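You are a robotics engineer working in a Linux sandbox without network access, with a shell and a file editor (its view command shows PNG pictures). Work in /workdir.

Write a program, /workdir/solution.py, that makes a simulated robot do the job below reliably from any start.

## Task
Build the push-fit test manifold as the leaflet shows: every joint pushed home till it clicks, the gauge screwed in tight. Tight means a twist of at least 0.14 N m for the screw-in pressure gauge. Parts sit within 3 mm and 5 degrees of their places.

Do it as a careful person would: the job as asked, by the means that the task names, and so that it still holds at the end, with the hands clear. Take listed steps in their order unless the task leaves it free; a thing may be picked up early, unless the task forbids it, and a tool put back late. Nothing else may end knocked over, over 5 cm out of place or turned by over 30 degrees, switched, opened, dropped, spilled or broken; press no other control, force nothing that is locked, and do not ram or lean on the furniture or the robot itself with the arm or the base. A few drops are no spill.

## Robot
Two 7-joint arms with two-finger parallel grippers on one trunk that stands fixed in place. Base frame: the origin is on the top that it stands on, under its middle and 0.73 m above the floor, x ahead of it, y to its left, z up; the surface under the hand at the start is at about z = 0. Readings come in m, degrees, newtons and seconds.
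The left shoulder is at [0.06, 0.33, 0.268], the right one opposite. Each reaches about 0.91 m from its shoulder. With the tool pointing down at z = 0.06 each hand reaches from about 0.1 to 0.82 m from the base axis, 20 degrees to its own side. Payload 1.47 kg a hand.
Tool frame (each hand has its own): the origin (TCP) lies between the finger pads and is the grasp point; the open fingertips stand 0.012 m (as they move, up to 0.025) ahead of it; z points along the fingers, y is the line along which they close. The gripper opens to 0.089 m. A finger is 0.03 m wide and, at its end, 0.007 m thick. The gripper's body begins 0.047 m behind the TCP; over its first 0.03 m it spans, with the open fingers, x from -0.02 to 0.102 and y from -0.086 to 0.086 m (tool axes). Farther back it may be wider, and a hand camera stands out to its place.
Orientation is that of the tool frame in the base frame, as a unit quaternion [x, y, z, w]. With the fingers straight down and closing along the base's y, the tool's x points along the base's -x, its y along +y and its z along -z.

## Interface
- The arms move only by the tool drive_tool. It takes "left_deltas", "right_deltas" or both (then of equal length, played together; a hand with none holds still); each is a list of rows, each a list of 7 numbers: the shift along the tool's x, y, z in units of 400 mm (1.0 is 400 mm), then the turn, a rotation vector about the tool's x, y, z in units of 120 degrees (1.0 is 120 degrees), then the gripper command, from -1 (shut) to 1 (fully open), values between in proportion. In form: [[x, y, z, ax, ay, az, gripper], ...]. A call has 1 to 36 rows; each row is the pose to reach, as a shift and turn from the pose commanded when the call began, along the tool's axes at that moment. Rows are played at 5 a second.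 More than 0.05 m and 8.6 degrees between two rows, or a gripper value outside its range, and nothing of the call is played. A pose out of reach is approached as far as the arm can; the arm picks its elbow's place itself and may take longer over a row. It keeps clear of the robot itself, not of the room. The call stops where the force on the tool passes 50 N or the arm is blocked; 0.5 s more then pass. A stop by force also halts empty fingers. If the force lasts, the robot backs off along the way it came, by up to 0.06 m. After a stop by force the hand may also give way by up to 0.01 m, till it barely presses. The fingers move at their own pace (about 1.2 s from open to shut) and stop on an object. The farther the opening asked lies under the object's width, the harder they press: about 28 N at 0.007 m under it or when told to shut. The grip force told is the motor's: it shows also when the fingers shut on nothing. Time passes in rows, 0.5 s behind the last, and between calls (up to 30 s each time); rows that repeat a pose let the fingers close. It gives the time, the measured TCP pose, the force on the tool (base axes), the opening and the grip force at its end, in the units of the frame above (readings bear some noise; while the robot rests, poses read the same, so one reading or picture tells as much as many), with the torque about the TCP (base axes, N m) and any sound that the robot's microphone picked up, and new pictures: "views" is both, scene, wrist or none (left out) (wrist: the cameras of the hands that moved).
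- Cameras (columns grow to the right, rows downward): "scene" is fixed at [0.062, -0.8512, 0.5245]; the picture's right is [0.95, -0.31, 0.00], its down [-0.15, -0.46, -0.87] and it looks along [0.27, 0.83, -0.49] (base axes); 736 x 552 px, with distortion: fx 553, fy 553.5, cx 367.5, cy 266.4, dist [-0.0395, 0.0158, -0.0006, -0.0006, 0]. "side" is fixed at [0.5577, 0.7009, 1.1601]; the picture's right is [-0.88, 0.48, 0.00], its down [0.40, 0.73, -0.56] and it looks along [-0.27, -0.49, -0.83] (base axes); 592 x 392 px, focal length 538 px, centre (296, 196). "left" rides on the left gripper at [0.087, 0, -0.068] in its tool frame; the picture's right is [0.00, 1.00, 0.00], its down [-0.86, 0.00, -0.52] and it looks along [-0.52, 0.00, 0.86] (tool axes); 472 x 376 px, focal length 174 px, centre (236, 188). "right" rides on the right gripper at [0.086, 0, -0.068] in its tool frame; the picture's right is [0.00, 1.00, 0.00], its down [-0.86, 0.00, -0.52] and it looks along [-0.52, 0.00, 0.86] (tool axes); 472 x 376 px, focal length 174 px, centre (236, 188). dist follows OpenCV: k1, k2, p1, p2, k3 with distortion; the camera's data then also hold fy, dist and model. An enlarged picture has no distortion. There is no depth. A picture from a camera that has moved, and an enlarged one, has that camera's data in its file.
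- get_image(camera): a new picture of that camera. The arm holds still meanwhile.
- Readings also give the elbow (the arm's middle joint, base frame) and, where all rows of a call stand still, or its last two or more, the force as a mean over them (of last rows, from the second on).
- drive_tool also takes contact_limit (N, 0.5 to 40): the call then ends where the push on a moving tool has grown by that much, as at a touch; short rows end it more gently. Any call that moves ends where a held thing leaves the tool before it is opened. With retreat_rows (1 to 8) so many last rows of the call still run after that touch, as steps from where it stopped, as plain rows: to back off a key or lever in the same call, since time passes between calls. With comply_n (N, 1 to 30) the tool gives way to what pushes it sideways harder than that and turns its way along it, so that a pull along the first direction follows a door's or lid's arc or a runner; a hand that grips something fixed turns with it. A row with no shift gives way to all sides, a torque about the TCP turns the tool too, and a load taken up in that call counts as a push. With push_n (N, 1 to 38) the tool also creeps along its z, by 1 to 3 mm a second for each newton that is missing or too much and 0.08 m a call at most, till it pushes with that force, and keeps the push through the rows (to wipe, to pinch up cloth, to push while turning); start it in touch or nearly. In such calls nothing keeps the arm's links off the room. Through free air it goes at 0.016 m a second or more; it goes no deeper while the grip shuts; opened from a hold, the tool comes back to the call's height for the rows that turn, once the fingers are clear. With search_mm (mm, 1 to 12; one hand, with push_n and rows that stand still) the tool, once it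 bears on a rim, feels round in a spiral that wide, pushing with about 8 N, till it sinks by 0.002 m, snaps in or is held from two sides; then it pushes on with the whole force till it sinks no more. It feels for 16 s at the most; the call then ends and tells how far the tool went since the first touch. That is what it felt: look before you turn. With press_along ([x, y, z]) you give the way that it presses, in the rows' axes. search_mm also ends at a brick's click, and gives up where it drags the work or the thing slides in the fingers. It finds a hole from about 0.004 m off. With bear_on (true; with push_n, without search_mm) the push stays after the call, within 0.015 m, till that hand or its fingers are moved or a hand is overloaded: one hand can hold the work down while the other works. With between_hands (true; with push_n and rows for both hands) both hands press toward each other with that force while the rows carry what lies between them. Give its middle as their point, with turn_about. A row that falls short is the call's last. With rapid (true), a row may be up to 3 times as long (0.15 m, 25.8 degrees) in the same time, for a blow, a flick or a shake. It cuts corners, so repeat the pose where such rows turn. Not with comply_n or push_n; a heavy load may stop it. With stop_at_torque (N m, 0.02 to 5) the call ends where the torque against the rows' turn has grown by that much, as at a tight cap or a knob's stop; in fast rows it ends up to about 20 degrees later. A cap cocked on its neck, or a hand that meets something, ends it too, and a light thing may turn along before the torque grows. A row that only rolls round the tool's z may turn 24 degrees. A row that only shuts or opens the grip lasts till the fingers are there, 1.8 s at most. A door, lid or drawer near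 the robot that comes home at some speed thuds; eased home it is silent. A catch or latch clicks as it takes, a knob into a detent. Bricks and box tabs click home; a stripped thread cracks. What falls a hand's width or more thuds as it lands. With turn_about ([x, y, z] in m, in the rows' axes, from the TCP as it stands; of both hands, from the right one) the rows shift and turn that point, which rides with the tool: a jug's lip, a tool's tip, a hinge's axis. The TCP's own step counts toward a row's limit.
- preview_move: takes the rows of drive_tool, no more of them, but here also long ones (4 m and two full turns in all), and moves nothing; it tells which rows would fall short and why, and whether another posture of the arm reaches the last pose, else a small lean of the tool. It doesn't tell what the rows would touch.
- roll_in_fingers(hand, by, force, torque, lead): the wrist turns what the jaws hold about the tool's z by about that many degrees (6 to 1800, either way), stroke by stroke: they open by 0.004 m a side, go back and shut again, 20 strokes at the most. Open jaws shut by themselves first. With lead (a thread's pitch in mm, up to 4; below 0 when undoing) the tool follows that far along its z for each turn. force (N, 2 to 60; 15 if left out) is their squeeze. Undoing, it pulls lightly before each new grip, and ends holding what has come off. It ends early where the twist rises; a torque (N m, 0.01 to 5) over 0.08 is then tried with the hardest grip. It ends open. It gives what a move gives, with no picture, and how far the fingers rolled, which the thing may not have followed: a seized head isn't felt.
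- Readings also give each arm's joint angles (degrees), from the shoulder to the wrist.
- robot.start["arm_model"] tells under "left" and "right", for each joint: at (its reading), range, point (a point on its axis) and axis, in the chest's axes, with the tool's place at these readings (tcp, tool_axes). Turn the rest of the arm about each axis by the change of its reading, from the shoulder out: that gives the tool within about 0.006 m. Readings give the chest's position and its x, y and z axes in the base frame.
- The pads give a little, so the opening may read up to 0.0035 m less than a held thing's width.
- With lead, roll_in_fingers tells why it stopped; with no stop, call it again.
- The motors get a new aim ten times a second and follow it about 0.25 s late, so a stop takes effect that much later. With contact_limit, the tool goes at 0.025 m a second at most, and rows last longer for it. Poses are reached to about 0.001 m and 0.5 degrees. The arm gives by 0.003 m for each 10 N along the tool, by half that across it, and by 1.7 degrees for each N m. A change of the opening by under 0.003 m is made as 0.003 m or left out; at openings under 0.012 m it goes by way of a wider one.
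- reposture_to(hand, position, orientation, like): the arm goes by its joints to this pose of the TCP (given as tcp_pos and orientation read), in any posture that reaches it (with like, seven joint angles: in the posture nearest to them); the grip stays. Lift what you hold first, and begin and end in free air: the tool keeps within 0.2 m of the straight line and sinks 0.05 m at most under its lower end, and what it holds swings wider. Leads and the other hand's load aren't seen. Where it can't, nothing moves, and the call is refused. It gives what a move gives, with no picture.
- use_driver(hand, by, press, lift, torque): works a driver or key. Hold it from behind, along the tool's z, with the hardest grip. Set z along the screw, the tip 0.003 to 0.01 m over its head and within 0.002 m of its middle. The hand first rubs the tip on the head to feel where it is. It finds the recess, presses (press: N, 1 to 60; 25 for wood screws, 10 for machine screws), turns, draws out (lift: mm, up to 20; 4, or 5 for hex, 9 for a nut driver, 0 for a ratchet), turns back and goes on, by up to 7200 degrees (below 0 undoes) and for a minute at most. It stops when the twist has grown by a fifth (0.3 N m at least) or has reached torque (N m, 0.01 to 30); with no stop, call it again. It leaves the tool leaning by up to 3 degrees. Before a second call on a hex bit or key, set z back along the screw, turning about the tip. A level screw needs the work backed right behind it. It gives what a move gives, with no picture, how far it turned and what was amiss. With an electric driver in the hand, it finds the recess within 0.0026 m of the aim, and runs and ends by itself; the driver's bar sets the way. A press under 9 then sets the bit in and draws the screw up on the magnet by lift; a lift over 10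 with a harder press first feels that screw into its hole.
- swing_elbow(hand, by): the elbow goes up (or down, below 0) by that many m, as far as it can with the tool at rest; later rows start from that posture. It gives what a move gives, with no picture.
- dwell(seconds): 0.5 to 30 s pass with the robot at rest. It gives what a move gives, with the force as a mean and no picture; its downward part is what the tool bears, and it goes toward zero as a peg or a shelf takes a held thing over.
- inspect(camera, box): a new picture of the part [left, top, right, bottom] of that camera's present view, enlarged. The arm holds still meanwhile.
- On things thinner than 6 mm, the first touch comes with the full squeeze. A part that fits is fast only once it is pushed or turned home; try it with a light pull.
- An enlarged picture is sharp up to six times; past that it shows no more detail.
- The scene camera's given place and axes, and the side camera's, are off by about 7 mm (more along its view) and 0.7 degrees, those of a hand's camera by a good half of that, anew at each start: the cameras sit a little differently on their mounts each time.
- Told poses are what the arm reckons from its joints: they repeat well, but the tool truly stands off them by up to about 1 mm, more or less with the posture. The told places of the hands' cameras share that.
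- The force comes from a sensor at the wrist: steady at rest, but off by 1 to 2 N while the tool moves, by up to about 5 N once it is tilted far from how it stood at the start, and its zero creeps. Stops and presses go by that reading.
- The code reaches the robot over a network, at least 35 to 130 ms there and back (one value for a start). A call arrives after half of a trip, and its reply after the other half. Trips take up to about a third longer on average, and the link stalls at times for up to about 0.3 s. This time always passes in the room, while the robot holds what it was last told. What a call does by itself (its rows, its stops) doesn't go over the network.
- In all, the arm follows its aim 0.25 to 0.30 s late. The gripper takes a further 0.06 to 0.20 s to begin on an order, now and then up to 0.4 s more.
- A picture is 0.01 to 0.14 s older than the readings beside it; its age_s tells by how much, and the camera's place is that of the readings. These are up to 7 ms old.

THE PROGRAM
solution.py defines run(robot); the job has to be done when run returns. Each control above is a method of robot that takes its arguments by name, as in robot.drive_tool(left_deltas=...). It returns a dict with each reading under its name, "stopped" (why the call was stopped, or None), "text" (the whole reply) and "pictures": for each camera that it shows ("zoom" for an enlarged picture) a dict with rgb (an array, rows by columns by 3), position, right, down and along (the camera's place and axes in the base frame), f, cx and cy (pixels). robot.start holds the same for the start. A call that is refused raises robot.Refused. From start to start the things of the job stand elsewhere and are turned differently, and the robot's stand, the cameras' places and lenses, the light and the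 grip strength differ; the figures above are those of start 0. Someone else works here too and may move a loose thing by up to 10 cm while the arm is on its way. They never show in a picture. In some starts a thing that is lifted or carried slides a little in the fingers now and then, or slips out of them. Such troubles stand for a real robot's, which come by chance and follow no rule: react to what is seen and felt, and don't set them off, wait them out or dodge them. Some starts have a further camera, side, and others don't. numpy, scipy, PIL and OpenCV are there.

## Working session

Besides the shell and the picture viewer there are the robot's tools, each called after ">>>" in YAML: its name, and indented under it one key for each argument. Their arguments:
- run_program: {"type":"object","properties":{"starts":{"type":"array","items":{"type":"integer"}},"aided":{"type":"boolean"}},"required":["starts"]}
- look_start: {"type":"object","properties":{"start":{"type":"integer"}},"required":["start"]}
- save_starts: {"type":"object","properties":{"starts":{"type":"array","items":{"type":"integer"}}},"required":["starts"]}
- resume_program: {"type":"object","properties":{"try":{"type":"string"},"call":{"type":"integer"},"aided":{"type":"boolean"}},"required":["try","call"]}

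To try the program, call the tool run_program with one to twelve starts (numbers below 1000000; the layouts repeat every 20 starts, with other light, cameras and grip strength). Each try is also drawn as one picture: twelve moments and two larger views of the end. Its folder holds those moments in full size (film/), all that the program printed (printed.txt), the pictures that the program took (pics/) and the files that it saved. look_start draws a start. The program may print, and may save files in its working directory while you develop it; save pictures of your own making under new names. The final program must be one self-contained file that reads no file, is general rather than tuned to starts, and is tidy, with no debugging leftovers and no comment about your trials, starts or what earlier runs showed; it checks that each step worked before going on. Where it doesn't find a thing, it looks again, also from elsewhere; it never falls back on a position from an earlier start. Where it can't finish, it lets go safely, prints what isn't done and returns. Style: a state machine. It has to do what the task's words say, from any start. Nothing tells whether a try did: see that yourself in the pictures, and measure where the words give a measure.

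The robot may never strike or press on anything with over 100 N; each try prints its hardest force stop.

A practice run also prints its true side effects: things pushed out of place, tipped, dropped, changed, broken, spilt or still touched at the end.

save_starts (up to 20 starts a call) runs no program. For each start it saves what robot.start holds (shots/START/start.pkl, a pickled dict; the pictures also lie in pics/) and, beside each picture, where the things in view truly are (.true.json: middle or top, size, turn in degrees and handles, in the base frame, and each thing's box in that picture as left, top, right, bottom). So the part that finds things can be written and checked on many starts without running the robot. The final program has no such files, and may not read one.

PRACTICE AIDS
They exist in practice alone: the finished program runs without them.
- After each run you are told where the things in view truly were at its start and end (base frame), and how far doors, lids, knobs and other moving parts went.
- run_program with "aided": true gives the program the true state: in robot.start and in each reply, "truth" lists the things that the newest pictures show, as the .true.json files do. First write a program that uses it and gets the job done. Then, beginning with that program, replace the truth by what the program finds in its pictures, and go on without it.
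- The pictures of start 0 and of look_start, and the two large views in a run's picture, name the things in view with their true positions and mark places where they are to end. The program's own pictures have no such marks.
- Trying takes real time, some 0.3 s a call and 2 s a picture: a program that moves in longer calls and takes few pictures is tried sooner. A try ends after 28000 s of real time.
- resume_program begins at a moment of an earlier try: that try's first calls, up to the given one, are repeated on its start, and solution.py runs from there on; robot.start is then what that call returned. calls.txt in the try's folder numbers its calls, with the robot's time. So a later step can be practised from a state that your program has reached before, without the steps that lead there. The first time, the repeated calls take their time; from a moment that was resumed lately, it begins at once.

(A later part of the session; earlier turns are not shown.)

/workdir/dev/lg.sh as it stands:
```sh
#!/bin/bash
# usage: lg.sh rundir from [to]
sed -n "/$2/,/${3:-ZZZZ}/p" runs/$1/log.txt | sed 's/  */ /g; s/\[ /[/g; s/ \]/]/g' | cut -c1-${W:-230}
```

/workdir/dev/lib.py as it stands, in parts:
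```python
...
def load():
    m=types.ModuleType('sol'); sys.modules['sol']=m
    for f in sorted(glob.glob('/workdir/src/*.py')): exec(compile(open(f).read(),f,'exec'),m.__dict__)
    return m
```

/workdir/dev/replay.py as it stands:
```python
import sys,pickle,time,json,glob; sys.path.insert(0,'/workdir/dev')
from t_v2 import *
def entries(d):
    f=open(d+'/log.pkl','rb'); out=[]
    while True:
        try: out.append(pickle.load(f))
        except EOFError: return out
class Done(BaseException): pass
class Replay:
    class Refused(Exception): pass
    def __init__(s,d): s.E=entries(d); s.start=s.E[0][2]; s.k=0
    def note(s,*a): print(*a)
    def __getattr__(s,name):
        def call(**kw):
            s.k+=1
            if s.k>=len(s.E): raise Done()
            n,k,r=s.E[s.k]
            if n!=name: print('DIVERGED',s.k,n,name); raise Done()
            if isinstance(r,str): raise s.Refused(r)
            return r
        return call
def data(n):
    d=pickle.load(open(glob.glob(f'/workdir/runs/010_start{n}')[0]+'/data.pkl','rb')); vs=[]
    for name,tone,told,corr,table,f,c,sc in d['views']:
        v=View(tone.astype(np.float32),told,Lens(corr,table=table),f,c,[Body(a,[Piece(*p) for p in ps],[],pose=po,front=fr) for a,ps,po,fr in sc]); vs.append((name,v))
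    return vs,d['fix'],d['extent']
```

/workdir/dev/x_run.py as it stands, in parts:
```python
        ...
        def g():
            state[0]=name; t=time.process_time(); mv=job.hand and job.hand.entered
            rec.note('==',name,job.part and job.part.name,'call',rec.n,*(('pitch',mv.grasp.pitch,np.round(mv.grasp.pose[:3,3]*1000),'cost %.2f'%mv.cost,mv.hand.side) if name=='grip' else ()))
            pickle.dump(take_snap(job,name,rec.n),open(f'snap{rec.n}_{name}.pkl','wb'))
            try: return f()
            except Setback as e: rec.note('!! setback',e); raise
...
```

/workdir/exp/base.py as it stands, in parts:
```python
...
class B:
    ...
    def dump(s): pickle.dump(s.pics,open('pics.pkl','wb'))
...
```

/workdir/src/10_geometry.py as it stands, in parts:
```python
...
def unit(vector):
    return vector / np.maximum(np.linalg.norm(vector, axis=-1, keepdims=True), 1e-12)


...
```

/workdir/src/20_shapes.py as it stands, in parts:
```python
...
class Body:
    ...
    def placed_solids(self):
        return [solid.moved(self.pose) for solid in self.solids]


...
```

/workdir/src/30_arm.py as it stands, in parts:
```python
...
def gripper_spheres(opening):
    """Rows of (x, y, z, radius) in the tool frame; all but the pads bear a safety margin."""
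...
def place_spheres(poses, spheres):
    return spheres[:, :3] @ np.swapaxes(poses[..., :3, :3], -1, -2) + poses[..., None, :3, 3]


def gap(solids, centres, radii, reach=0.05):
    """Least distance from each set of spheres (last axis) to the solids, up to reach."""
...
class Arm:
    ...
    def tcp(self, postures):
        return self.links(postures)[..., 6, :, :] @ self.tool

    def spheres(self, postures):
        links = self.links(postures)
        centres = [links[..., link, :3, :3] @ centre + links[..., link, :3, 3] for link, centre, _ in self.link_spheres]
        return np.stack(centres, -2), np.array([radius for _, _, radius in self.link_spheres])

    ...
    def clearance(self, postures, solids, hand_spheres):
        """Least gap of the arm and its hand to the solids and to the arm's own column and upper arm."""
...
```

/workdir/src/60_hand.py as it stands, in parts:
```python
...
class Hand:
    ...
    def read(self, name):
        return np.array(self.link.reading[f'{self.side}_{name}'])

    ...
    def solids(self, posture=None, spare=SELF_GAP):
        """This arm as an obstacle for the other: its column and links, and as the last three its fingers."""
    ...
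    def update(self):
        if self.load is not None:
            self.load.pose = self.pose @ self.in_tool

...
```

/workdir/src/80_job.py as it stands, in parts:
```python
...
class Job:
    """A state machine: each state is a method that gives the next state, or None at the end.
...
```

```bash
cd /workdir && W=200 dev/lg.sh 023_start64 '== grip gauge fitting' '== align gauge fitting' | uniq -c | cut -c5-; python - <<'E'
import cv2,numpy as np
a=[cv2.imread(f'/workdir/runs/023_start61/fit0{k}.jpg') for k in ('34a','35a','36a')]
cv2.imwrite('/workdir/view/a.png',np.hstack(a))
E
```

```text
  1 == grip gauge fitting call 155 pitch -45 [-13. 0. 9.] cost 1.23 right
  1 156 drive r 5 t 251.0 [196.3 -424.7 67.3] F [0.1 0.4 -0.8] T [-0.11 0.03 0.01] w 0.0469 0.1 
  1  fit 32 gauge fitting support 0.78 moved [-0.1 0.1 0.5] [-3.7 -7.5 0.9] at [193. -433.6 20.2] lean 95.4
  1  fit 32 gauge fitting support 0.80 moved [-0.1 0.1 0.5] [-3.7 -7.5 0.9] at [193. -433.6 20.2] lean 95.4
  1 158 drive r 1 t 252.2 [196.3 -424.6 60.4] F [0.3 0.7 -0.4] T [-0.11 0.04 0.] w 0.0469 0.1 
  1 159 drive r 10 {'contact_limit': 6} t 254.8 [197. -424. 32.5] F [0.1 0.6 -0.3] T [-0.09 0.02 0.02] w 0.0469 0.1 
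  1 160 drive r 1 t 256.2 [197. -424. 32.5] F [0. 0.6 -0.3] T [-0.09 0.01 0.03] w 0.0269 27.6 
  1 161 drive r 6 t 258.0 [196.7 -424.4 67.4] F [0.2 0.7 -1.2] T [-0.17 0.06 0.] w 0.0269 27.9 
  1 162 drive r 4 t 259.4 [214.3 -377.3 109.] F [0.2 0.2 -0.8] T [-0.09 0.05 -0.02] w 0.0269 28.6 
  1  in_tool [-3.5 0.2 16.1] [-0.7 -0.003 -0.714]
  1  fit 33 gauge fitting support 0.69 moved [-0.1 0.3 -0.6] [0.5 -0.1 -0.2] at [210.4 -386.7 96.1] lean 95.0
  1  in_tool [-4.1 0.2 16.5] [-0.692 -0.004 -0.722]
  1  fit 34 gauge fitting support 0.69 moved [-0.1 0.3 -1.3] [1.1 -0.1 -0.2] at [210.4 -386.6 95.4] lean 94.3
  1 == carry gauge fitting call 163
  1 164 repos r 0 t 261.8 [434.3 12.6 277.6] F [-0.2 -1.1 -0.2] T [0.1 -0.01 0.07] w 0.0269 27.8 [42 -3 16 123 129 -24 -1] 
 12 reposture_to REFUSED it found no way there; nothing moved
  1 !! setback no way to get a hand there
  1 == recover gauge fitting call 176
  1 177 drive l 1 t 264.7 [220.1 520.1 430.2] F [-1. -0.7 -0.3] T [0.09 -0.14 -0.04] w 0.0887 0.0 
  1  in_tool [-3.2 0.4 16.8] [-0.697 -0.005 -0.717]
  1  fit 35 gauge fitting support 0.64 moved [0.4 0.1 -0.7] [0.1 0.1 0.3] at [443.8 21.7 266.8] lean 47.6
  1  in_tool [-3.6 0.4 17.] [-0.692 -0.005 -0.722]
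  1  fit 36 gauge fitting support 0.64 moved [0.4 0.5 -0.7] [0.6 -0. 0.3] at [443.8 22.1 266.7] lean 47.4
  1 == carry gauge fitting call 178
 12 reposture_to REFUSED it found no way there; nothing moved
  1 !! setback no way to get a hand there
  1 == recover gauge fitting call 190
  1  in_tool [-3.3 0.4 16.9] [-0.696 -0.006 -0.718]
  1  fit 37 gauge fitting support 0.64 moved [0. 0.1 -0.] [0.1 0. 0.1] at [443.8 21.8 266.7] lean 47.5
  1  in_tool [-3.6 0.4 17.] [-0.692 -0.005 -0.721]
  1  fit 38 gauge fitting support 0.64 moved [0. 0.4 -0.1] [0.4 -0. 0.1] at [443.8 22. 266.7] lean 47.4
  1 == set_down gauge fitting call 191
  1 reposture_to REFUSED it found no way there; nothing moved
  1 193 repos r 0 t 273.4 [461.5 13.1 417.9] F [-0.7 -0.8 -0.6] T [0.07 -0.05 0.03] w 0.0269 28.1 [24 -20 22 128 120 0 -16] 
  1 reposture_to REFUSED it found no way there; nothing moved
  1 195 repos r 0 t 275.4 [517.8 -288.1 291.6] F [-0.2 -0.3 -0.4] T [0.03 -0.02 0.02] w 0.0269 28.3 [-3 -27 4 151 104 25 -62] 
  1 196 repos r 0 t 277.7 [521.6 -351.5 107.7] F [-0.5 -0.6 0.1] T [0.04 -0.02 -0.02] w 0.0269 27.7 [-12 9 -7 135 68 51 -132] 
  1 197 drive r 1 t 278.5 [521.7 -351.2 108.] F [-0.4 -0.7 0.3] T [0.04 -0.01 -0.01] w 0.0269 27.4 
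  1  in_tool [-3.3 -0.5 17.] [-0.695 -0.006 -0.719]
  1  fit 39 gauge fitting support 0.75 moved [-0.7 0.6 -0.] [-0. 0. -0.] at [526.2 -342.3 93.9] lean 90.1
  1  in_tool [-3.4 -0.5 17.] [-0.692 -0.006 -0.722]
  1  fit 40 gauge fitting support 0.74 moved [-0.7 0.6 -0.1] [-0.3 0. -0.1] at [526.2 -342.3 93.8] lean 89.9
  1 199 drive r 4 t 280.2 [545.4 -310.5 62.5] F [-0.1 -0.6 0.] T [0.05 0. 0.] w 0.0269 27.8 
  1 200 drive r 3 t 281.4 [545.1 -310.7 35.8] F [-0.2 -0.6 -0.1] T [0.05 -0.01 0.01] w 0.0269 28.0 
  1 201 drive r 13 {'contact_limit': 3} t 284.0 [544.9 -310.5 28.6] F [-0.4 -1. 0.5] T [0.1 -0.03 0.02] w 0.0269 28.5 stopped in row 10 (right hand): the force on the tool changed by as much as was asked;
  1 202 drive r 1 t 285.2 [544.9 -310.5 28.5] F [-0.2 -1. 0.] T [0.11 -0.01 0.03] w 0.0425 0.1 
  1 203 drive r 5 t 286.8 [544.8 -310.3 62.5] F [0. -0.2 0.4] T [-0.01 0.03 0.] w 0.0425 0.1 
  1 204 drive r 4 t 288.2 [521.9 -350.6 108.1] F [-0.3 -0.1 0.2] T [0.01 -0.01 -0.03] w 0.0425 0.0 
  1  fit 41 gauge fitting support 0.86 moved [0.7 1. 1.] [1.3 -7.2 0.1] at [549.7 -301.3 15.5] lean 94.9
  1  fit 42 gauge fitting support 0.86 moved [0.8 1.1 1.] [1.5 -7.1 0.1] at [549.7 -301.3 15.5] lean 95.0
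  1 == approach gauge fitting call 205
  1 206 repos r 0 t 290.5 [515.8 -359. 104.] F [-0.6 -0.7 0.2] T [0.05 -0.04 -0.04] w 0.0425 0.0 [-17 11 -6 135 70 55 -137] 
  1 207 drive r 1 t 291.4 [516.4 -360.2 104.] F [-0.7 -0.4 0.1] T [0.03 -0.06 -0.07] w 0.0462 0.0 
  1  fit 43 gauge fitting support 0.85 moved [0.4 0.4 0.3] [-0.2 -1.7 -0.2] at [549.8 -301.5 15.8] lean 95.6
  1  fit 44 gauge fitting support 0.85 moved [0.5 0.6 0.3] [-0.3 -1.9 -0.3] at [549.8 -301.5 15.8] lean 95.5
  1 == grip gauge fitting call 208 pitch -45 [-13. 0. 17.] cost 0.41 right
  1 209 drive r 5 t 293.7 [540.7 -316.4 63.] F [-0.2 -0.7 0.1] T [0.06 -0.01 0.] w 0.0462 0.2 
  1  fit 45 gauge fitting support 0.84 moved [0. 0.3 -0.8] [3.3 6. 0.8] at [549.8 -301.2 15.] lean 95.4
  1  fit 45 gauge fitting support 0.85 moved [0. 0.3 -0.8] [3.3 6. 0.8] at [549.8 -301.2 15.] lean 95.4
  1 211 drive r 1 t 294.7 [541. -317. 54.8] F [0.1 -0.4 0.3] T [0.02 0.03 0.02] w 0.0462 0.0 
  1 212 drive r 10 {'contact_limit': 6} t 297.3 [540.8 -316.5 26.6] F [-0.3 -0.6 0.8] T [0.03 0.05 0.03] w 0.0462 0.4 
  1 213 drive r 1 t 298.7 [540.9 -316.8 27.9] F [-1.3 -0.2 3.6] T [0.05 0.04 0.] w 0.0269 27.9 
  1 214 drive r 5 t 300.3 [540.4 -316.5 59.7] F [0.1 -0.6 -0.7] T [0.09 0. 0.03] w 0.0269 27.6 
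  1 215 drive r 4 t 301.7 [515. -359.8 102.9] F [-0.2 -0.3 -0.1] T [0.02 0. -0.02] w 0.0269 28.3 
  1  in_tool [1.2 -0.2 21.7] [-0.705 -0. -0.709]
  1  fit 46 gauge fitting support 0.72 moved [-0.4 -0.3 0.] [0. 0.5 0.] at [523.5 -344.5 90.] lean 95.1
  1  in_tool [1. -0.2 21.8] [-0.701 0. -0.713]
  1  fit 47 gauge fitting support 0.72 moved [-0.5 -0.3 -0.2] [-0.2 0.8 0.1] at [523.5 -344.6 89.8] lean 94.8
  1 == carry gauge fitting call 216
  1 217 repos r 0 t 304.4 [514.3 -360.3 323.2] F [-0.3 -0.8 -0.2] T [0.08 -0.02 -0.01] w 0.0269 28.3 [-18 -12 -7 126 53 71 -106] 
  1 218 repos r 0 t 306.8 [170.5 207.6 487.3] F [-0.2 0.1 0.] T [-0.01 -0.02 -0.01] w 0.0269 27.8 [33 7 47 75 1 82 -27] 
  1 219 repos r 0 t 308.3 [211.4 14.4 212.7] F [0.6 0.2 -0.6] T [-0.06 0.05 -0.07] w 0.0269 27.9 [36 23 50 102 -29 108 -12] 
  1 220 drive r 1 t 309.1 [211.3 15.3 213.1] F [0.4 0.3 -0.6] T [-0.06 0.04 -0.05] w 0.0269 27.4 
  1  in_tool [1.4 -0. 21.6] [-0.698 0.001 -0.716]
  1  fit 48 gauge fitting support 0.65 moved [0.1 0.2 -0.1] [-0.5 -0.1 1.] at [214.9 1.5 196.8] lean 0.5
  1  in_tool [1.4 -0.1 21.6] [-0.698 0.002 -0.716]
  1  fit 49 gauge fitting support 0.64 moved [0.1 0.3 -0.1] [-0.6 -0.1 0.6] at [214.9 1.6 196.8] lean 0.6
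  1 222 repos l 0 t 313.1 [296.7 37.1 320.5] F [-3. -1.9 -0.5] T [0.19 -0.31 -0.07] w 0.0887 0.0 [25 -6 5 112 32 98 51] 
  1 223 drive l 1 t 313.9 [296.5 37. 320.4] F [-3.1 -2. -0.6] T [0.2 -0.31 -0.07] w 0.0887 0.0 
  1 == align gauge fitting call 223
```

View /workdir/view/a.png

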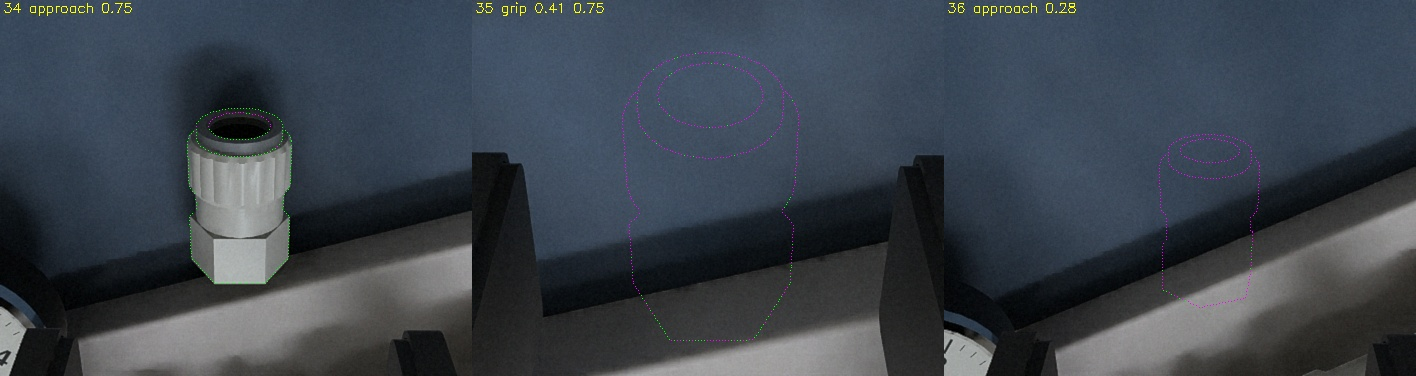

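```bash
cd /workdir && cat /tmp/t11_a.txt | tail -6; cat dev/t25.py; python - <<'E'
import pickle,numpy as np
np.set_printoptions(precision=3,suppress=True,linewidth=200)
f=open('/workdir/runs/023_start64/log.pkl','rb'); n=-1
while True:
    try: name,kw,r=pickle.load(f)
    except EOFError: break
    n+=1
    if 163<n<197 and name=='reposture_to': print(n,np.round(kw['like']),np.array(kw['position']),'REF' if isinstance(r,str) else 'ok')
    if n==0: print(r['arm_model']['right']['range'])
E
```

```text
9 red l0 1.0 | blu r0 0.7 | gre r-15 1.0 | gau l-60 2.3 b1 | gau STAGE l-30 0.6 l0 0.5 | rel l-60 1.0 | shu l-45 2.0 err-60 t1 | yel l-45 1.1 | sto l0 0.7 32
10 red l0 1.1 | blu l-15 1.1 b2 | gre r30 1.3 | gau r-45 0.8 | gau l0 0.7 | rel l-45 0.8 | shu r-60 2.1 FAIL no way to get a hand there | yel l-45 1.9 | sto l0 0.7 31
11 red r15 1.2 | blu r0 0.5 | gre r-15 1.2 b1 | gau l-60 0.8 | gau l0 0.4 | rel x x FAIL NONE | shu l-75 2.9 err-105 t1 | yel l-45 1.5 | sto x x x x x x x FAIL NONE 43
12 red r30 1.4 | blu r-15 0.9 | gre r30 1.3 | gau l-90 1.9 | gau STAGE l-30 0.6 l0 0.6 | rel l-45 1.1 | shu l-90 2.9 err-150 t0.5 t1 | yel l-75 3.2 | sto l-30 1.5 32
13 red l0 1.0 | blu l15 1.0 | gre r15 1.0 | gau STAGE rNone 1.4 r-45 0.7 | gau r0 1.9 | rel l-60 1.0 FAIL no way to get a hand there | shu l-60 2.2 err-60 t1 | yel r-45 0.9 FLIP | sto l0 0.6 26
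14 red r15 1.2 | blu r0 0.5 | gre r15 1.0 | gau l-45 0.7 | gau STAGE l30 0.4 l0 0.5 | rel r-90 1.6 | shu l-75 2.7 err-120 t1 | yel l-45 1.8 | sto l-15 0.9 29
from replay import *
rows=[]
for d in sys.argv[1:]:
    E=entries(d); st=E[0][2]; last=st
    class Rb: start=st; Refused=KeyError
    if 'pictures' not in st or 'left' not in st['pictures']: continue
    job=Job(Rb()); H={h.side:h for h in job.hands}
    for i,(n,k,r) in enumerate(E[1:],1):
        if n=='reposture_to':
            h=H[k['hand']]; s=h.side; ok=not isinstance(r,str)
            q=np.radians(r[s+'_joint angles'] if ok else k['like']); g=gripper_spheres(h.width); hc=place_spheres(h.arm.tcp(q),g); c,rad=h.arm.spheres(q); A=np.vstack([hc,c]); RA=np.r_[g[:,3],rad]
            O=h.other.solids(); cs=np.array([gap([x],A,RA,.2) for x in O])
            rows.append((ok,d[-10:],i,s,round(cs.min()*1000),int(cs.argmin()),round(1000*float(h.arm.clearance(q,[],g))),round(np.degrees(h.other.posture[0]))))
        if not isinstance(r,str) and 'left_width' in r: job.link.reading.update(r)
for name,f in (('other',lambda r:r[4]),('own',lambda r:r[6])):
    print(name); [print('  ',*r[1:]) for r in sorted([r for r in rows if r[0]],key=f)[:8]]
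print('refused'); [print('  ',*r[1:]) for r in list({str(r[3:]):r for r in rows if not r[0]}.values())[:16]]
print([h.arm.axes[1]@np.cross(UP,unit(h.arm.tool[:3,3]-h.arm.shoulder)) for h in job.hands])
[[-175.0, 175.0], [-116.0, 118.0], [-175.0, 175.0], [-3.0, 181.0], [-175.0, 175.0], [-95.0, 178.0], [-175.0, 175.0]]
164 [ 37.  -3.  20. 122. 130. -24.  -1.] [0.434 0.012 0.277] ok
165 [ 39. -13.  -1. 131.  40.  84.  55.] [ 0.227 -0.006  0.266] REF
166 [ 13. -35.  15. 143.  63.  44.  20.] [ 0.393 -0.035  0.361] REF
167 [ 45. -14.  13. 102.  89.  32.  45.] [0.298 0.199 0.652] REF
168 [55.  9. -4. 86. 38. 81. 22.] [0.293 0.181 0.41 ] REF
169 [ 14. -19.  -1. 124.  70.  59.   4.] [ 0.486 -0.065  0.448] REF
170 [ 30.  -6.   2. 106.  52.  65.  -3.] [0.425 0.073 0.433] REF
171 [ 37.  15.   6. 100.  48.  57. -13.] [0.414 0.177 0.283] REF
172 [ 45.  -6.  17.  83.  54.  48. -27.] [0.235 0.231 0.683] REF
173 [ 64. -11. -11.  91.  30.  31.  16.] [0.399 0.141 0.684] REF
174 [ 62. -15. -23. 102.  90.  16.  24.] [0.536 0.001 0.658] REF
175 [ 56. -31. -16. 104.  63.  39.  43.] [ 0.379 -0.013  0.747] REF
176 [ 87. -28. -49. 119.  81.  32.  33.] [0.488 0.012 0.532] REF
179 [ -1.  -7.  38. 116.  60.  63.  50.] [0.369 0.107 0.361] REF
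180 [ 16. -14.  27. 115.  78.  56.  32.] [0.334 0.156 0.471] REF
181 [-12. -19.  33. 115.  72.  49.  44.] [0.497 0.016 0.487] REF
182 [ 5. 16. 35. 92. 26. 83. 31.] [0.395 0.073 0.313] REF
183 [19.  6. 30. 81. 55. 35. 35.] [0.461 0.201 0.633] REF
184 [-5. 22. 51. 95. 33. 78. 27.] [0.368 0.118 0.318] REF
185 [ 85.   4. -58. 108.  57.  60. -12.] [0.481 0.061 0.346] REF
186 [ 70.  11. -23. 106.  75.  61.  19.] [0.328 0.228 0.332] REF
187 [ 65. -20. -39. 104.  75.  64.  30.] [ 0.445 -0.014  0.643] REF
188 [ 67.  -5. -21.  69.  43.  92.  -7.] [0.26  0.099 0.652] REF
189 [106.  -1. -72.  82.   9.  67.  15.] [0.514 0.02  0.522] REF
190 [ 85.  14. -29.  99.  71.  59.  -4.] [0.249 0.285 0.351] REF
192 [ 51. -24.   7. 143. 105.   9. -39.] [0.354 0.059 0.328] REF
193 [ 21. -21.  25. 128. 120.   1. -15.] [0.462 0.013 0.418] ok
194 [ -11.  -12.  -11.  124.   47.   68. -100.] [ 0.522 -0.351  0.328] REF
195 [ -3. -27.   4. 151. 104.  25. -62.] [ 0.518 -0.288  0.292] ok
196 [ -14.    9.   -5.  135.   68.   51. -132.] [ 0.522 -0.351  0.108] ok
```

```bash
cd /workdir && cat dev/replay.py; cat > dev/t26.py <<'E'
from replay import *
d=sys.argv[1]; lo,hi=map(int,sys.argv[2:4])
E=entries(d); st=E[0][2]
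class Rb: start=st; Refused=KeyError
job=Job(Rb()); H={h.side:h for h in job.hands}
P=pickle.load(open(f'/workdir/runs/{d}/poses.pkl','rb'))
for k,b in job.bench.fixtures.items(): b.pose=P['poses'][k]
for i,(n,k,r) in enumerate(E[1:],1):
    if n=='reposture_to' and lo<=i<=hi:
        h=H[k['hand']]; s=h.side; ok=not isinstance(r,str)
        q=np.radians(k['like']); way=np.linspace(h.posture,q,30); g=gripper_spheres(h.width); T=h.arm.tcp(way)
        hc=place_spheres(T,g); c,rad=h.arm.spheres(way); A=np.concatenate([hc,c],1); RA=np.r_[g[:,3],rad]
        pl=T[:,:3,3]; ch=pl[-1]-pl[0]; sh=np.clip((pl-pl[0])@ch/(ch@ch),0,1)
        print(i,'ok ' if ok else 'REF','dev %.0f'%(1000*np.linalg.norm(pl-pl[0]-np.outer(sh,ch),axis=1).max()),'sink %.0f'%(1000*(pl[[0,-1],2].min()-pl[:,2].min())),
          'other %.0f'%(1000*gap(h.other.solids(),A,RA,.3).min()),'leaf %.0f'%(1000*gap(job.bench.fixtures['leaflet'].placed_solids(),A,RA,.3).min()),'own %.0f'%(1000*h.arm.clearance(way,[],g).min()),
          'toolz',np.round(T[[0,10,20,-1],2,2],2),'dq',np.round(np.degrees(q-h.posture)))
    if not isinstance(r,str) and 'left_width' in r: job.link.reading.update(r)
E
python dev/t26.py 023_start64 160 220
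```

```text
import sys,pickle,time,json,glob; sys.path.insert(0,'/workdir/dev')
from t_v2 import *
def entries(d):
    f=open(d+'/log.pkl','rb'); out=[]
    while True:
        try: out.append(pickle.load(f))
        except EOFError: return out
class Done(BaseException): pass
class Replay:
    class Refused(Exception): pass
    def __init__(s,d): s.E=entries(d); s.start=s.E[0][2]; s.k=0
    def note(s,*a): print(*a)
    def __getattr__(s,name):
        def call(**kw):
            s.k+=1
            if s.k>=len(s.E): raise Done()
            n,k,r=s.E[s.k]
            if n!=name: print('DIVERGED',s.k,n,name); raise Done()
            if isinstance(r,str): raise s.Refused(r)
            return r
        return call
def data(n):
    d=pickle.load(open(glob.glob(f'/workdir/runs/010_start{n}')[0]+'/data.pkl','rb')); vs=[]
    for name,tone,told,corr,table,f,c,sc in d['views']:
        v=View(tone.astype(np.float32),told,Lens(corr,table=table),f,c,[Body(a,[Piece(*p) for p in ps],[],pose=po,front=fr) for a,ps,po,fr in sc]); vs.append((name,v))
    return vs,d['fix'],d['extent']Traceback (most recent call last):
  File "/workdir/dev/t26.py", line 3, in <module>
    E=entries(d); st=E[0][2]
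  File "/workdir/dev/replay.py", line 4, in entries
    f=open(d+'/log.pkl','rb'); out=[]
FileNotFoundError: [Errno 2] No such file or directory: '023_start64/log.pkl'
```

```bash
cd /workdir && sed -i "s#E=entries(d)#E=entries('runs/'+d)#" dev/t26.py && python dev/t26.py 023_start64 160 220
```

```text
164 ok  dev 93 sink 17 other 218 leaf 48 own 29 toolz [-0.64 -0.88 -0.87 -0.66] dq [ 10. -24.  13. -25. -19.  39.   4.]
165 REF dev 137 sink 0 other 219 leaf 54 own 50 toolz [-0.66 -0.45 -0.57 -0.71] dq [ -3.  -9. -16.   8. -88. 108.  55.]
166 REF dev 87 sink 0 other 219 leaf 55 own 50 toolz [-0.66 -0.44 -0.43 -0.62] dq [-29. -32.  -0.  20. -65.  68.  20.]
167 REF dev 74 sink 0 other 162 leaf 63 own 50 toolz [-0.66 -0.35 -0.1  -0.02] dq [  3. -10.  -3. -21. -40.  56.  46.]
168 REF dev 136 sink 0 other 172 leaf 58 own 50 toolz [-0.66 -0.32 -0.43 -0.8 ] dq [ 13.  12. -20. -37. -91. 105.  23.]
169 REF dev 80 sink 0 other 219 leaf 44 own 50 toolz [-0.66 -0.39 -0.3  -0.41] dq [-28. -16. -17.   1. -59.  83.   5.]
170 REF dev 79 sink 0 other 219 leaf 52 own 50 toolz [-0.66 -0.36 -0.37 -0.62] dq [-12.  -2. -14. -17. -76.  89.  -2.]
171 REF dev 92 sink 0 other 219 leaf 46 own 50 toolz [-0.66 -0.45 -0.5  -0.72] dq [ -5.  19.  -9. -23. -80.  81. -13.]
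172 REF dev 111 sink 0 other 99 leaf 62 own 50 toolz [-0.66 -0.26 -0.11 -0.3 ] dq [  3.  -2.   1. -39. -74.  72. -26.]
173 REF dev 71 sink 0 other 216 leaf 59 own 50 toolz [-0.66 -0.28 -0.16 -0.3 ] dq [ 22.  -7. -27. -31. -99.  55.  17.]
174 REF dev 47 sink 0 other 219 leaf 57 own 50 toolz [-0.66 -0.38 -0.11  0.06] dq [ 20. -12. -39. -20. -38.  40.  24.]
175 REF dev 96 sink 0 other 219 leaf 61 own 50 toolz [-0.66 -0.24  0.01  0.01] dq [ 14. -28. -32. -19. -66.  63.  43.]
176 REF dev 36 sink 0 other 219 leaf 59 own 50 toolz [-0.66 -0.37 -0.14 -0.03] dq [ 45. -25. -64.  -3. -48.  56.  34.]
179 REF dev 98 sink 0 other 218 leaf 53 own 50 toolz [-0.66 -0.41 -0.42 -0.63] dq [-43.  -4.  22.  -7. -69.  87.  50.]
180 REF dev 82 sink 0 other 218 leaf 59 own 50 toolz [-0.66 -0.38 -0.26 -0.38] dq [-26. -10.  11.  -8. -51.  80.  33.]
181 REF dev 46 sink 0 other 218 leaf 52 own 50 toolz [-0.66 -0.37 -0.28 -0.45] dq [-54. -15.  18.  -8. -56.  73.  45.]
182 REF dev 154 sink 0 other 218 leaf 46 own 50 toolz [-0.66 -0.4  -0.55 -0.82] dq [ -37.   19.   20.  -31. -103.  107.   31.]
183 REF dev 55 sink 0 other 218 leaf 57 own 50 toolz [-0.66 -0.32 -0.16 -0.24] dq [-23.  10.  14. -42. -74.  58.  35.]
184 REF dev 121 sink 0 other 218 leaf 42 own 50 toolz [-0.66 -0.43 -0.48 -0.65] dq [-47.  25.  35. -28. -95. 102.  28.]
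185 REF dev 64 sink 0 other 218 leaf 38 own 50 toolz [-0.66 -0.43 -0.45 -0.66] dq [ 43.   8. -73. -14. -72.  84. -12.]
186 REF dev 90 sink 0 other 183 leaf 46 own 50 toolz [-0.66 -0.45 -0.38 -0.47] dq [ 28.  15. -39. -17. -53.  85.  19.]
187 REF dev 98 sink 0 other 218 leaf 57 own 50 toolz [-0.66 -0.25 -0.   -0.02] dq [ 23. -17. -55. -19. -54.  88.  30.]
188 REF dev 167 sink 0 other 175 leaf 61 own 50 toolz [-0.66 -0.13 -0.19 -0.66] dq [ 25.  -1. -37. -54. -86. 116.  -7.]
189 REF dev 130 sink 0 other 218 leaf 56 own 50 toolz [-0.66 -0.28 -0.47 -0.84] dq [  64.    3.  -87.  -41. -119.   91.   16.]
190 REF dev 107 sink 0 other 94 leaf 58 own 50 toolz [-0.66 -0.43 -0.38 -0.54] dq [ 43.  17. -44. -24. -58.  83.  -3.]
192 REF dev 18 sink 0 other 218 leaf 67 own 50 toolz [-0.66 -0.57 -0.49 -0.45] dq [  9. -20.  -9.  20. -23.  33. -38.]
193 ok  dev 9 sink 0 other 218 leaf 62 own 50 toolz [-0.66 -0.54 -0.42 -0.32] dq [-21. -17.   9.   5.  -9.  25. -14.]
194 REF dev 104 sink 0 other 261 leaf 86 own 50 toolz [-0.32 -0.29 -0.47 -0.7 ] dq [-35.   8. -33.  -4. -73.  68. -84.]
195 ok  dev 37 sink 0 other 261 leaf 24 own 50 toolz [-0.32 -0.35 -0.4  -0.43] dq [-27.  -7. -18.  23. -16.  25. -47.]
196 ok  dev 25 sink 0 other 300 leaf 51 own 50 toolz [-0.43 -0.53 -0.63 -0.7 ] dq [-11.  37.  -9. -16. -36.  26. -70.]
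206 ok  dev 0 sink 0 other 300 leaf 106 own 50 toolz [-0.7  -0.68 -0.66 -0.64] dq [-3.  2. -0.  0.  3.  4. -6.]
217 ok  dev 17 sink 0 other 300 leaf 119 own 50 toolz [-0.64 -0.62 -0.62 -0.64] dq [  4. -23.  -5. -10. -19.  15.  32.]
218 ok  dev 129 sink 0 other 30 leaf 45 own 50 toolz [-0.64 -0.84 -0.94 -0.94] dq [ 55.  18.  50. -51. -51.  11.  78.]
219 ok  dev 35 sink 0 other 30 leaf 242 own 50 toolz [-0.94 -1.   -0.9  -0.71] dq [  2.  16.   4.  28. -30.  26.  16.]
```

```bash
cd /workdir && cat > dev/t27.py <<'E'
from replay import *
import os
rows=[]
for d in sorted(glob.glob('runs/0[12]*')):
    if not os.path.exists(d+'/log.pkl'): continue
    E=entries(d); st=E[0][2]
    if 'pictures' not in st or 'left' not in st['pictures'] or 'arm_model' not in st: continue
    class Rb: start=st; Refused=KeyError
    job=Job(Rb()); H={h.side:h for h in job.hands}
    for i,(n,k,r) in enumerate(E[1:],1):
        if n=='reposture_to' and 'like' in k:
            h=H[k['hand']]; s=h.side; ok=not isinstance(r,str)
            rows.append(dict(ok=ok,run=d[5:],i=i,side=s,q0=h.posture,q1=np.radians(k['like']),got=np.radians(r[s+'_joint angles']) if ok else None,w=h.width,ff=float(h.read('finger_force')),other=h.other.posture,msg='' if ok else r,dt=r['clock']-job.link.reading['clock'] if ok else 0,st={k2:v for k2,v in st.items() if k2!='pictures'}))
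        if not isinstance(r,str) and 'left_width' in r: job.link.reading.update(r)
pickle.dump(rows,open('/tmp/repost.pkl','wb'))
print(len(rows),sum(not r['ok'] for r in rows),{r['msg'] for r in rows})
seen=set()
for r in rows:
    key=(r['run'],tuple(np.round(np.degrees(r['q0']))))
    if not r['ok'] and key not in seen: seen.add(key); print(r['run'],r['i'],r['side'][0],np.round(np.degrees(r['q0'])),np.round(np.degrees(r['q1'])),'w',r['w'],r['ff'],np.round(np.degrees(r['other'][:4])))
print('accepted with j6 sign change or small j6')
for r in rows:
    if r['ok'] and min(r['q0'][5],r['q1'][5])<.3: print(r['run'],r['i'],r['side'][0],np.round(np.degrees(r['q0'])),np.round(np.degrees(r['q1'])),'w',r['w'],r['ff'])
E
python dev/t27.py | sed 's/  */ /g; s/\. / /g; s/\.\]/]/g' | head -70
```

```text
1201 73 {'', 'it found no way there; nothing moved'}
012_start46 156 r [ -59 11 -17 158 -112 -60 29] [ 4 -11 1 149 -15 34 33] w 0.0269 28.0 [-42 -29 -0 109]
014_start60 56 l [ 45 7 2 121 -0 52 -134] [ 65 38 -0 84 31 76 -128] w 0.0889 0.0 [-44 -30 0 109]
014_start60 58 l [ 44 3 2 116 -0 61 -134] [ 65 38 -0 84 31 76 -128] w 0.0889 0.1 [-44 -30 0 109]
014_start60 60 l [ 64 19 -3 104 20 71 -143] [ 65 38 -0 84 31 76 -128] w 0.0889 0.0 [-44 -30 0 109]
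014_start62 46 r [-12 -10 -0 141 -0 49 138] [ 77 15 -0 112 -0 53 137] w 0.0887 0.0 [-44 -30 1 109]
014_start62 48 r [ -4 2 8 125 0 63 148] [ 77 15 -0 112 -0 53 137] w 0.0887 0.1 [-44 -30 1 109]
014_start62 50 r [ 27 12 7 116 -5 54 154] [ 77 15 -0 112 -0 53 137] w 0.0887 0.0 [-44 -30 1 109]
014_start62 53 r [ 38 4 1 127 -3 43 134] [ 78 14 0 113 -0 53 108] w 0.0887 0.1 [-44 -30 1 109]
014_start62 55 r [ 56 6 4 128 -2 39 117] [ 78 14 0 113 -0 53 108] w 0.0887 0.0 [-44 -30 1 109]
015_start68 43 l [ 48 -11 3 143 16 60 -138] [ 67 36 -0 80 17 71 -119] w 0.0888 0.1 [-43 -29 0 109]
015_start68 45 l [ 53 11 10 118 10 55 -127] [ 67 36 -0 80 17 71 -119] w 0.0888 0.2 [-43 -29 0 109]
015_start68 47 l [ 47 24 11 100 -5 61 -133] [ 67 36 -0 80 17 71 -119] w 0.0888 0.0 [-43 -29 0 109]
015_start68 50 l [ 55 12 9 111 10 44 -109] [ 70 14 -0 117 21 39 -65] w 0.0888 0.1 [-43 -29 0 109]
015_start68 52 l [ 52 -1 4 126 12 44 -77] [ 70 14 -0 117 21 39 -65] w 0.0888 0.0 [-43 -29 0 109]
015_start68 55 l [ 50 14 6 118 25 36 -93] [ 64 27 0 102 45 57 -113] w 0.0888 0.1 [-43 -29 0 109]
015_start68 57 l [ 52 21 2 119 36 35 -101] [ 64 27 0 102 45 57 -113] w 0.0888 0.0 [-43 -29 0 109]
015_start68 60 l [ 53 25 2 104 28 45 -97] [ 64 43 0 75 32 82 -127] w 0.0888 0.1 [-43 -29 0 109]
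015_start68 62 l [ 53 20 1 101 25 53 -92] [ 64 43 0 75 32 82 -127] w 0.0888 0.0 [-43 -29 0 109]
015_start75 54 l [ 21 -11 -0 143 -0 48 -10] [ 67 21 0 105 21 54 -96] w 0.0888 0.0 [-38 -34 1 112]
015_start75 56 l [ 47 4 -3 129 16 54 -39] [ 67 21 0 105 21 54 -96] w 0.0888 0.1 [-38 -34 1 112]
015_start75 58 l [ 59 18 6 117 19 53 -77] [ 67 21 0 105 21 54 -96] w 0.0888 0.2 [-38 -34 1 112]
015_start75 61 l [ 48 24 2 101 8 60 -102] [ 67 33 0 85 17 69 -120] w 0.0888 0.1 [-38 -34 1 112]
015_start75 63 l [ 47 20 3 96 7 68 -100] [ 67 33 0 85 17 69 -120] w 0.0888 0.1 [-38 -34 1 112]
015_start75 66 l [ 64 14 -12 106 26 50 -78] [ 70 12 0 120 21 38 -65] w 0.0888 0.1 [-38 -34 1 112]
015_start75 68 l [ 62 6 2 113 18 37 -64] [ 70 12 0 120 21 38 -65] w 0.0888 0.1 [-38 -34 1 112]
015_start75 71 l [ 35 19 26 107 12 32 -82] [ 24 30 50 106 -8 51 -76] w 0.0888 0.1 [-38 -34 1 112]
015_start75 73 l [ 37 22 27 100 10 30 -81] [ 24 30 50 106 -8 51 -76] w 0.0888 0.1 [-38 -34 1 112]
015_start76 42 r [ 5 -22 1 115 22 94 51] [ 75 9 -0 109 18 67 -113] w 0.0887 0.1 [-43 -29 0 109]
015_start76 44 r [ 25 -7 -13 113 19 78 3] [ 75 9 -0 109 18 67 -113] w 0.0887 0.0 [-43 -30 0 109]
015_start76 46 r [ 42 -1 4 117 17 66 -53] [ 75 9 -0 109 18 67 -113] w 0.0887 0.1 [-43 -29 0 109]
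017_start62 312 l [-10 -18 -1 112 29 97 48] [73 37 -1 81 14 71 52] w 0.0465 0.1 [-43 -29 0 109]
017_start62 314 l [31 7 5 98 12 78 46] [73 37 -1 81 14 71 52] w 0.0465 0.1 [-43 -30 0 109]
017_start62 316 l [44 22 15 93 4 69 44] [73 37 -1 81 14 71 52] w 0.0465 0.1 [-43 -30 0 109]
023_start64 165 r [ 42 -3 16 123 129 -24 -1] [ 39 -13 -1 131 40 84 55] w 0.0269 27.8 [-43 -29 0 109]
023_start64 179 r [ 42 -4 16 123 129 -24 -0] [ -1 -7 38 116 60 63 50] w 0.0269 27.9 [-43 -29 0 109]
023_start64 194 r [ 24 -20 22 128 120 -0 -16] [ -11 -12 -11 124 47 68 -100] w 0.0269 28.1 [-43 -29 0 109]
023_start64 239 l [ 25 -6 5 112 32 98 51] [-43 -30 -0 109 -7 112 150] w 0.0887 0.0 [42 29 48 94]
023_start64 242 l [ -1 -25 4 104 27 110 106] [-43 -30 -0 109 -7 112 150] w 0.0887 0.1 [42 29 48 94]
023_start64 245 l [-29 -32 0 111 8 107 135] [-43 -30 -0 109 -7 112 150] w 0.0887 0.1 [43 29 48 94]
023_start67 168 r [-26 -17 7 111 47 67 -92] [ 14 5 -0 136 56 96 33] w 0.0268 27.8 [-43 -30 0 109]
accepted with j6 sign change or small j6
012_start46 141 r [ 54 -30 3 142 1 76 -4] [-60 4 3 162 -84 -37 17] w 0.0465 0.1
012_start46 142 r [-56 4 -0 162 -83 -37 17] [ -86 11 -1 155 -111 -53 17] w 0.0465 0.1
012_start46 155 r [ -82 11 -7 155 -112 -55 17] [ -59 11 -17 158 -112 -60 30] w 0.0269 27.8
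012_start46 157 r [ -59 11 -17 158 -112 -60 29] [ -1 11 -18 138 -37 24 55] w 0.0269 28.0
017_start69 147 r [ 52 -14 1 131 -12 73 134] [ 10 -11 -2 134 -107 -16 58] w 0.0464 0.1
017_start69 148 r [ 8 -11 -1 134 -106 -16 57] [ -10 22 -4 143 -157 -63 6] w 0.0464 0.1
023_start64 151 r [ 53 -17 1 143 2 69 5] [ 46 -23 -29 139 49 17 -7] w 0.0269 0.0
023_start64 152 r [ 45 -22 -28 138 50 17 -8] [ 31 -1 -11 133 137 -79 -13] w 0.0269 0.0
023_start64 153 r [ 34 -2 -13 133 136 -78 -13] [ 27 15 5 149 149 -60 -10] w 0.0269 0.0
023_start64 164 r [ 27 20 7 147 148 -63 -6] [ 37 -3 20 122 130 -24 -1] w 0.0269 28.6
023_start64 193 r [ 42 -4 16 123 129 -24 -0] [ 21 -21 25 128 120 1 -15] w 0.0269 27.9
023_start64 195 r [ 24 -20 22 128 120 -0 -16] [ -3 -27 4 151 104 25 -62] w 0.0269 28.1
```

```bash
cd /workdir && cat > dev/t28.py <<'E'
from replay import *
rows=pickle.load(open('/tmp/repost.pkl','rb')); out=[]
ang=lambda a,b: np.degrees(np.arccos(np.clip((a*b).sum(-1),-1,1)))
for r in rows:
    if not(r['ff']>5 and r['w']>.005): continue
    arm=Arm(r['st'],r['side']); way=np.linspace(r['q0'],r['q1'] if r['got'] is None else r['got'],40); T=arm.tcp(way); g=T[:,2,:3]
    geo=unit(np.linspace(g[0],g[-1],40)); dev=ang(g[:,None],geo[None]).min(1).max()
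    tilt=ang(T[:,:3,2],np.array([0,0,-1.])); exc=tilt.max()-tilt[[0,-1]].max()
    R=Rotation.from_matrix(T[:,:3,:3]); sl=R[0]*Rotation.from_rotvec(np.outer(np.linspace(0,1,40),(R[0].inv()*R[-1]).as_rotvec())); sd=np.degrees((sl.inv()*R).magnitude()).max()
    out.append((r['ok'],r['run'],r['i'],dev,exc,ang(g[0],g[-1]),ang(g,g[0]).max(),sd,np.degrees((R[0].inv()*R[-1]).magnitude())))
print('n',len(out)); f=lambda o: print(' ',o[1],o[2],'gdev %.0f tiltexc %.0f gend %.0f gmax %.0f slerpdev %.0f rot %.0f'%o[3:])
for c in (3,4,5,7):
    print('ok top by',c); [f(o) for o in sorted([o for o in out if o[0]],key=lambda o:-o[c])[:5]]
print('refused'); [f(o) for o in out if not o[0]]
E
python dev/t28.py
```

```text
n 117
ok top by 3
  012_start47 180 gdev 41 tiltexc 0 gend 95 gmax 95 slerpdev 46 rot 97
  017_start62 287 gdev 38 tiltexc 0 gend 76 gmax 76 slerpdev 13 rot 180
  023_start61 193 gdev 31 tiltexc 0 gend 96 gmax 96 slerpdev 38 rot 96
  023_start62 175 gdev 27 tiltexc 0 gend 70 gmax 70 slerpdev 27 rot 80
  017_start62 216 gdev 22 tiltexc 0 gend 69 gmax 69 slerpdev 12 rot 98
ok top by 4
  023_start64 217 gdev 2 tiltexc 2 gend 0 gmax 2 slerpdev 2 rot 0
  012_start46 80 gdev 1 tiltexc 0 gend 0 gmax 1 slerpdev 1 rot 16
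  023_start62 88 gdev 0 tiltexc 0 gend 0 gmax 1 slerpdev 0 rot 59
  017_start64 83 gdev 0 tiltexc 0 gend 1 gmax 1 slerpdev 1 rot 44
  023_start61 194 gdev 0 tiltexc 0 gend 0 gmax 0 slerpdev 0 rot 0
ok top by 5
  023_start61 193 gdev 31 tiltexc 0 gend 96 gmax 96 slerpdev 38 rot 96
  012_start47 180 gdev 41 tiltexc 0 gend 95 gmax 95 slerpdev 46 rot 97
  017_start62 154 gdev 4 tiltexc 0 gend 92 gmax 92 slerpdev 20 rot 106
  023_start67 169 gdev 19 tiltexc 0 gend 85 gmax 85 slerpdev 11 rot 92
  023_start64 164 gdev 8 tiltexc 0 gend 78 gmax 78 slerpdev 4 rot 93
ok top by 7
  012_start47 180 gdev 41 tiltexc 0 gend 95 gmax 95 slerpdev 46 rot 97
  023_start61 193 gdev 31 tiltexc 0 gend 96 gmax 96 slerpdev 38 rot 96
  023_start62 175 gdev 27 tiltexc 0 gend 70 gmax 70 slerpdev 27 rot 80
  017_start62 154 gdev 4 tiltexc 0 gend 92 gmax 92 slerpdev 20 rot 106
  023_start64 218 gdev 9 tiltexc 0 gend 31 gmax 32 slerpdev 16 rot 54
refused
  012_start46 156 gdev 12 tiltexc 0 gend 45 gmax 45 slerpdev 16 rot 55
  023_start64 165 gdev 18 tiltexc 15 gend 48 gmax 48 slerpdev 31 rot 82
  023_start64 166 gdev 16 tiltexc 14 gend 12 gmax 19 slerpdev 15 rot 48
  023_start64 167 gdev 3 tiltexc 0 gend 44 gmax 44 slerpdev 12 rot 66
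  023_start64 168 gdev 25 tiltexc 24 gend 12 gmax 25 slerpdev 29 rot 104
  023_start64 169 gdev 11 tiltexc 7 gend 22 gmax 26 slerpdev 13 rot 56
  023_start64 170 gdev 22 tiltexc 20 gend 24 gmax 29 slerpdev 18 rot 90
  023_start64 171 gdev 19 tiltexc 16 gend 24 gmax 26 slerpdev 14 rot 104
  023_start64 172 gdev 32 tiltexc 11 gend 75 gmax 75 slerpdev 13 rot 131
  023_start64 173 gdev 25 tiltexc 8 gend 58 gmax 58 slerpdev 18 rot 90
  023_start64 174 gdev 4 tiltexc 0 gend 46 gmax 46 slerpdev 6 rot 50
  023_start64 175 gdev 9 tiltexc 1 gend 43 gmax 44 slerpdev 15 rot 62
  023_start64 176 gdev 4 tiltexc 0 gend 46 gmax 46 slerpdev 11 rot 57
  023_start64 179 gdev 19 tiltexc 17 gend 24 gmax 24 slerpdev 22 rot 58
  023_start64 180 gdev 7 tiltexc 7 gend 21 gmax 27 slerpdev 16 rot 65
  023_start64 181 gdev 11 tiltexc 11 gend 17 gmax 27 slerpdev 18 rot 34
  023_start64 182 gdev 19 tiltexc 19 gend 21 gmax 21 slerpdev 29 rot 93
  023_start64 183 gdev 14 tiltexc 5 gend 31 gmax 33 slerpdev 14 rot 63
  023_start64 184 gdev 17 tiltexc 16 gend 14 gmax 17 slerpdev 21 rot 95
  023_start64 185 gdev 19 tiltexc 18 gend 24 gmax 26 slerpdev 14 rot 87
  023_start64 186 gdev 8 tiltexc 6 gend 17 gmax 21 slerpdev 14 rot 78
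  023_start64 187 gdev 7 tiltexc 2 gend 41 gmax 43 slerpdev 16 rot 69
  023_start64 188 gdev 42 tiltexc 37 gend 46 gmax 50 slerpdev 31 rot 129
  023_start64 189 gdev 35 tiltexc 26 gend 50 gmax 50 slerpdev 36 rot 96
  023_start64 190 gdev 15 tiltexc 11 gend 18 gmax 23 slerpdev 12 rot 102
  023_start64 192 gdev 4 tiltexc 0 gend 39 gmax 39 slerpdev 1 rot 70
  023_start64 194 gdev 26 tiltexc 3 gend 82 gmax 82 slerpdev 15 rot 109
  023_start67 168 gdev 67 tiltexc 0 gend 120 gmax 120 slerpdev 30 rot 153
```

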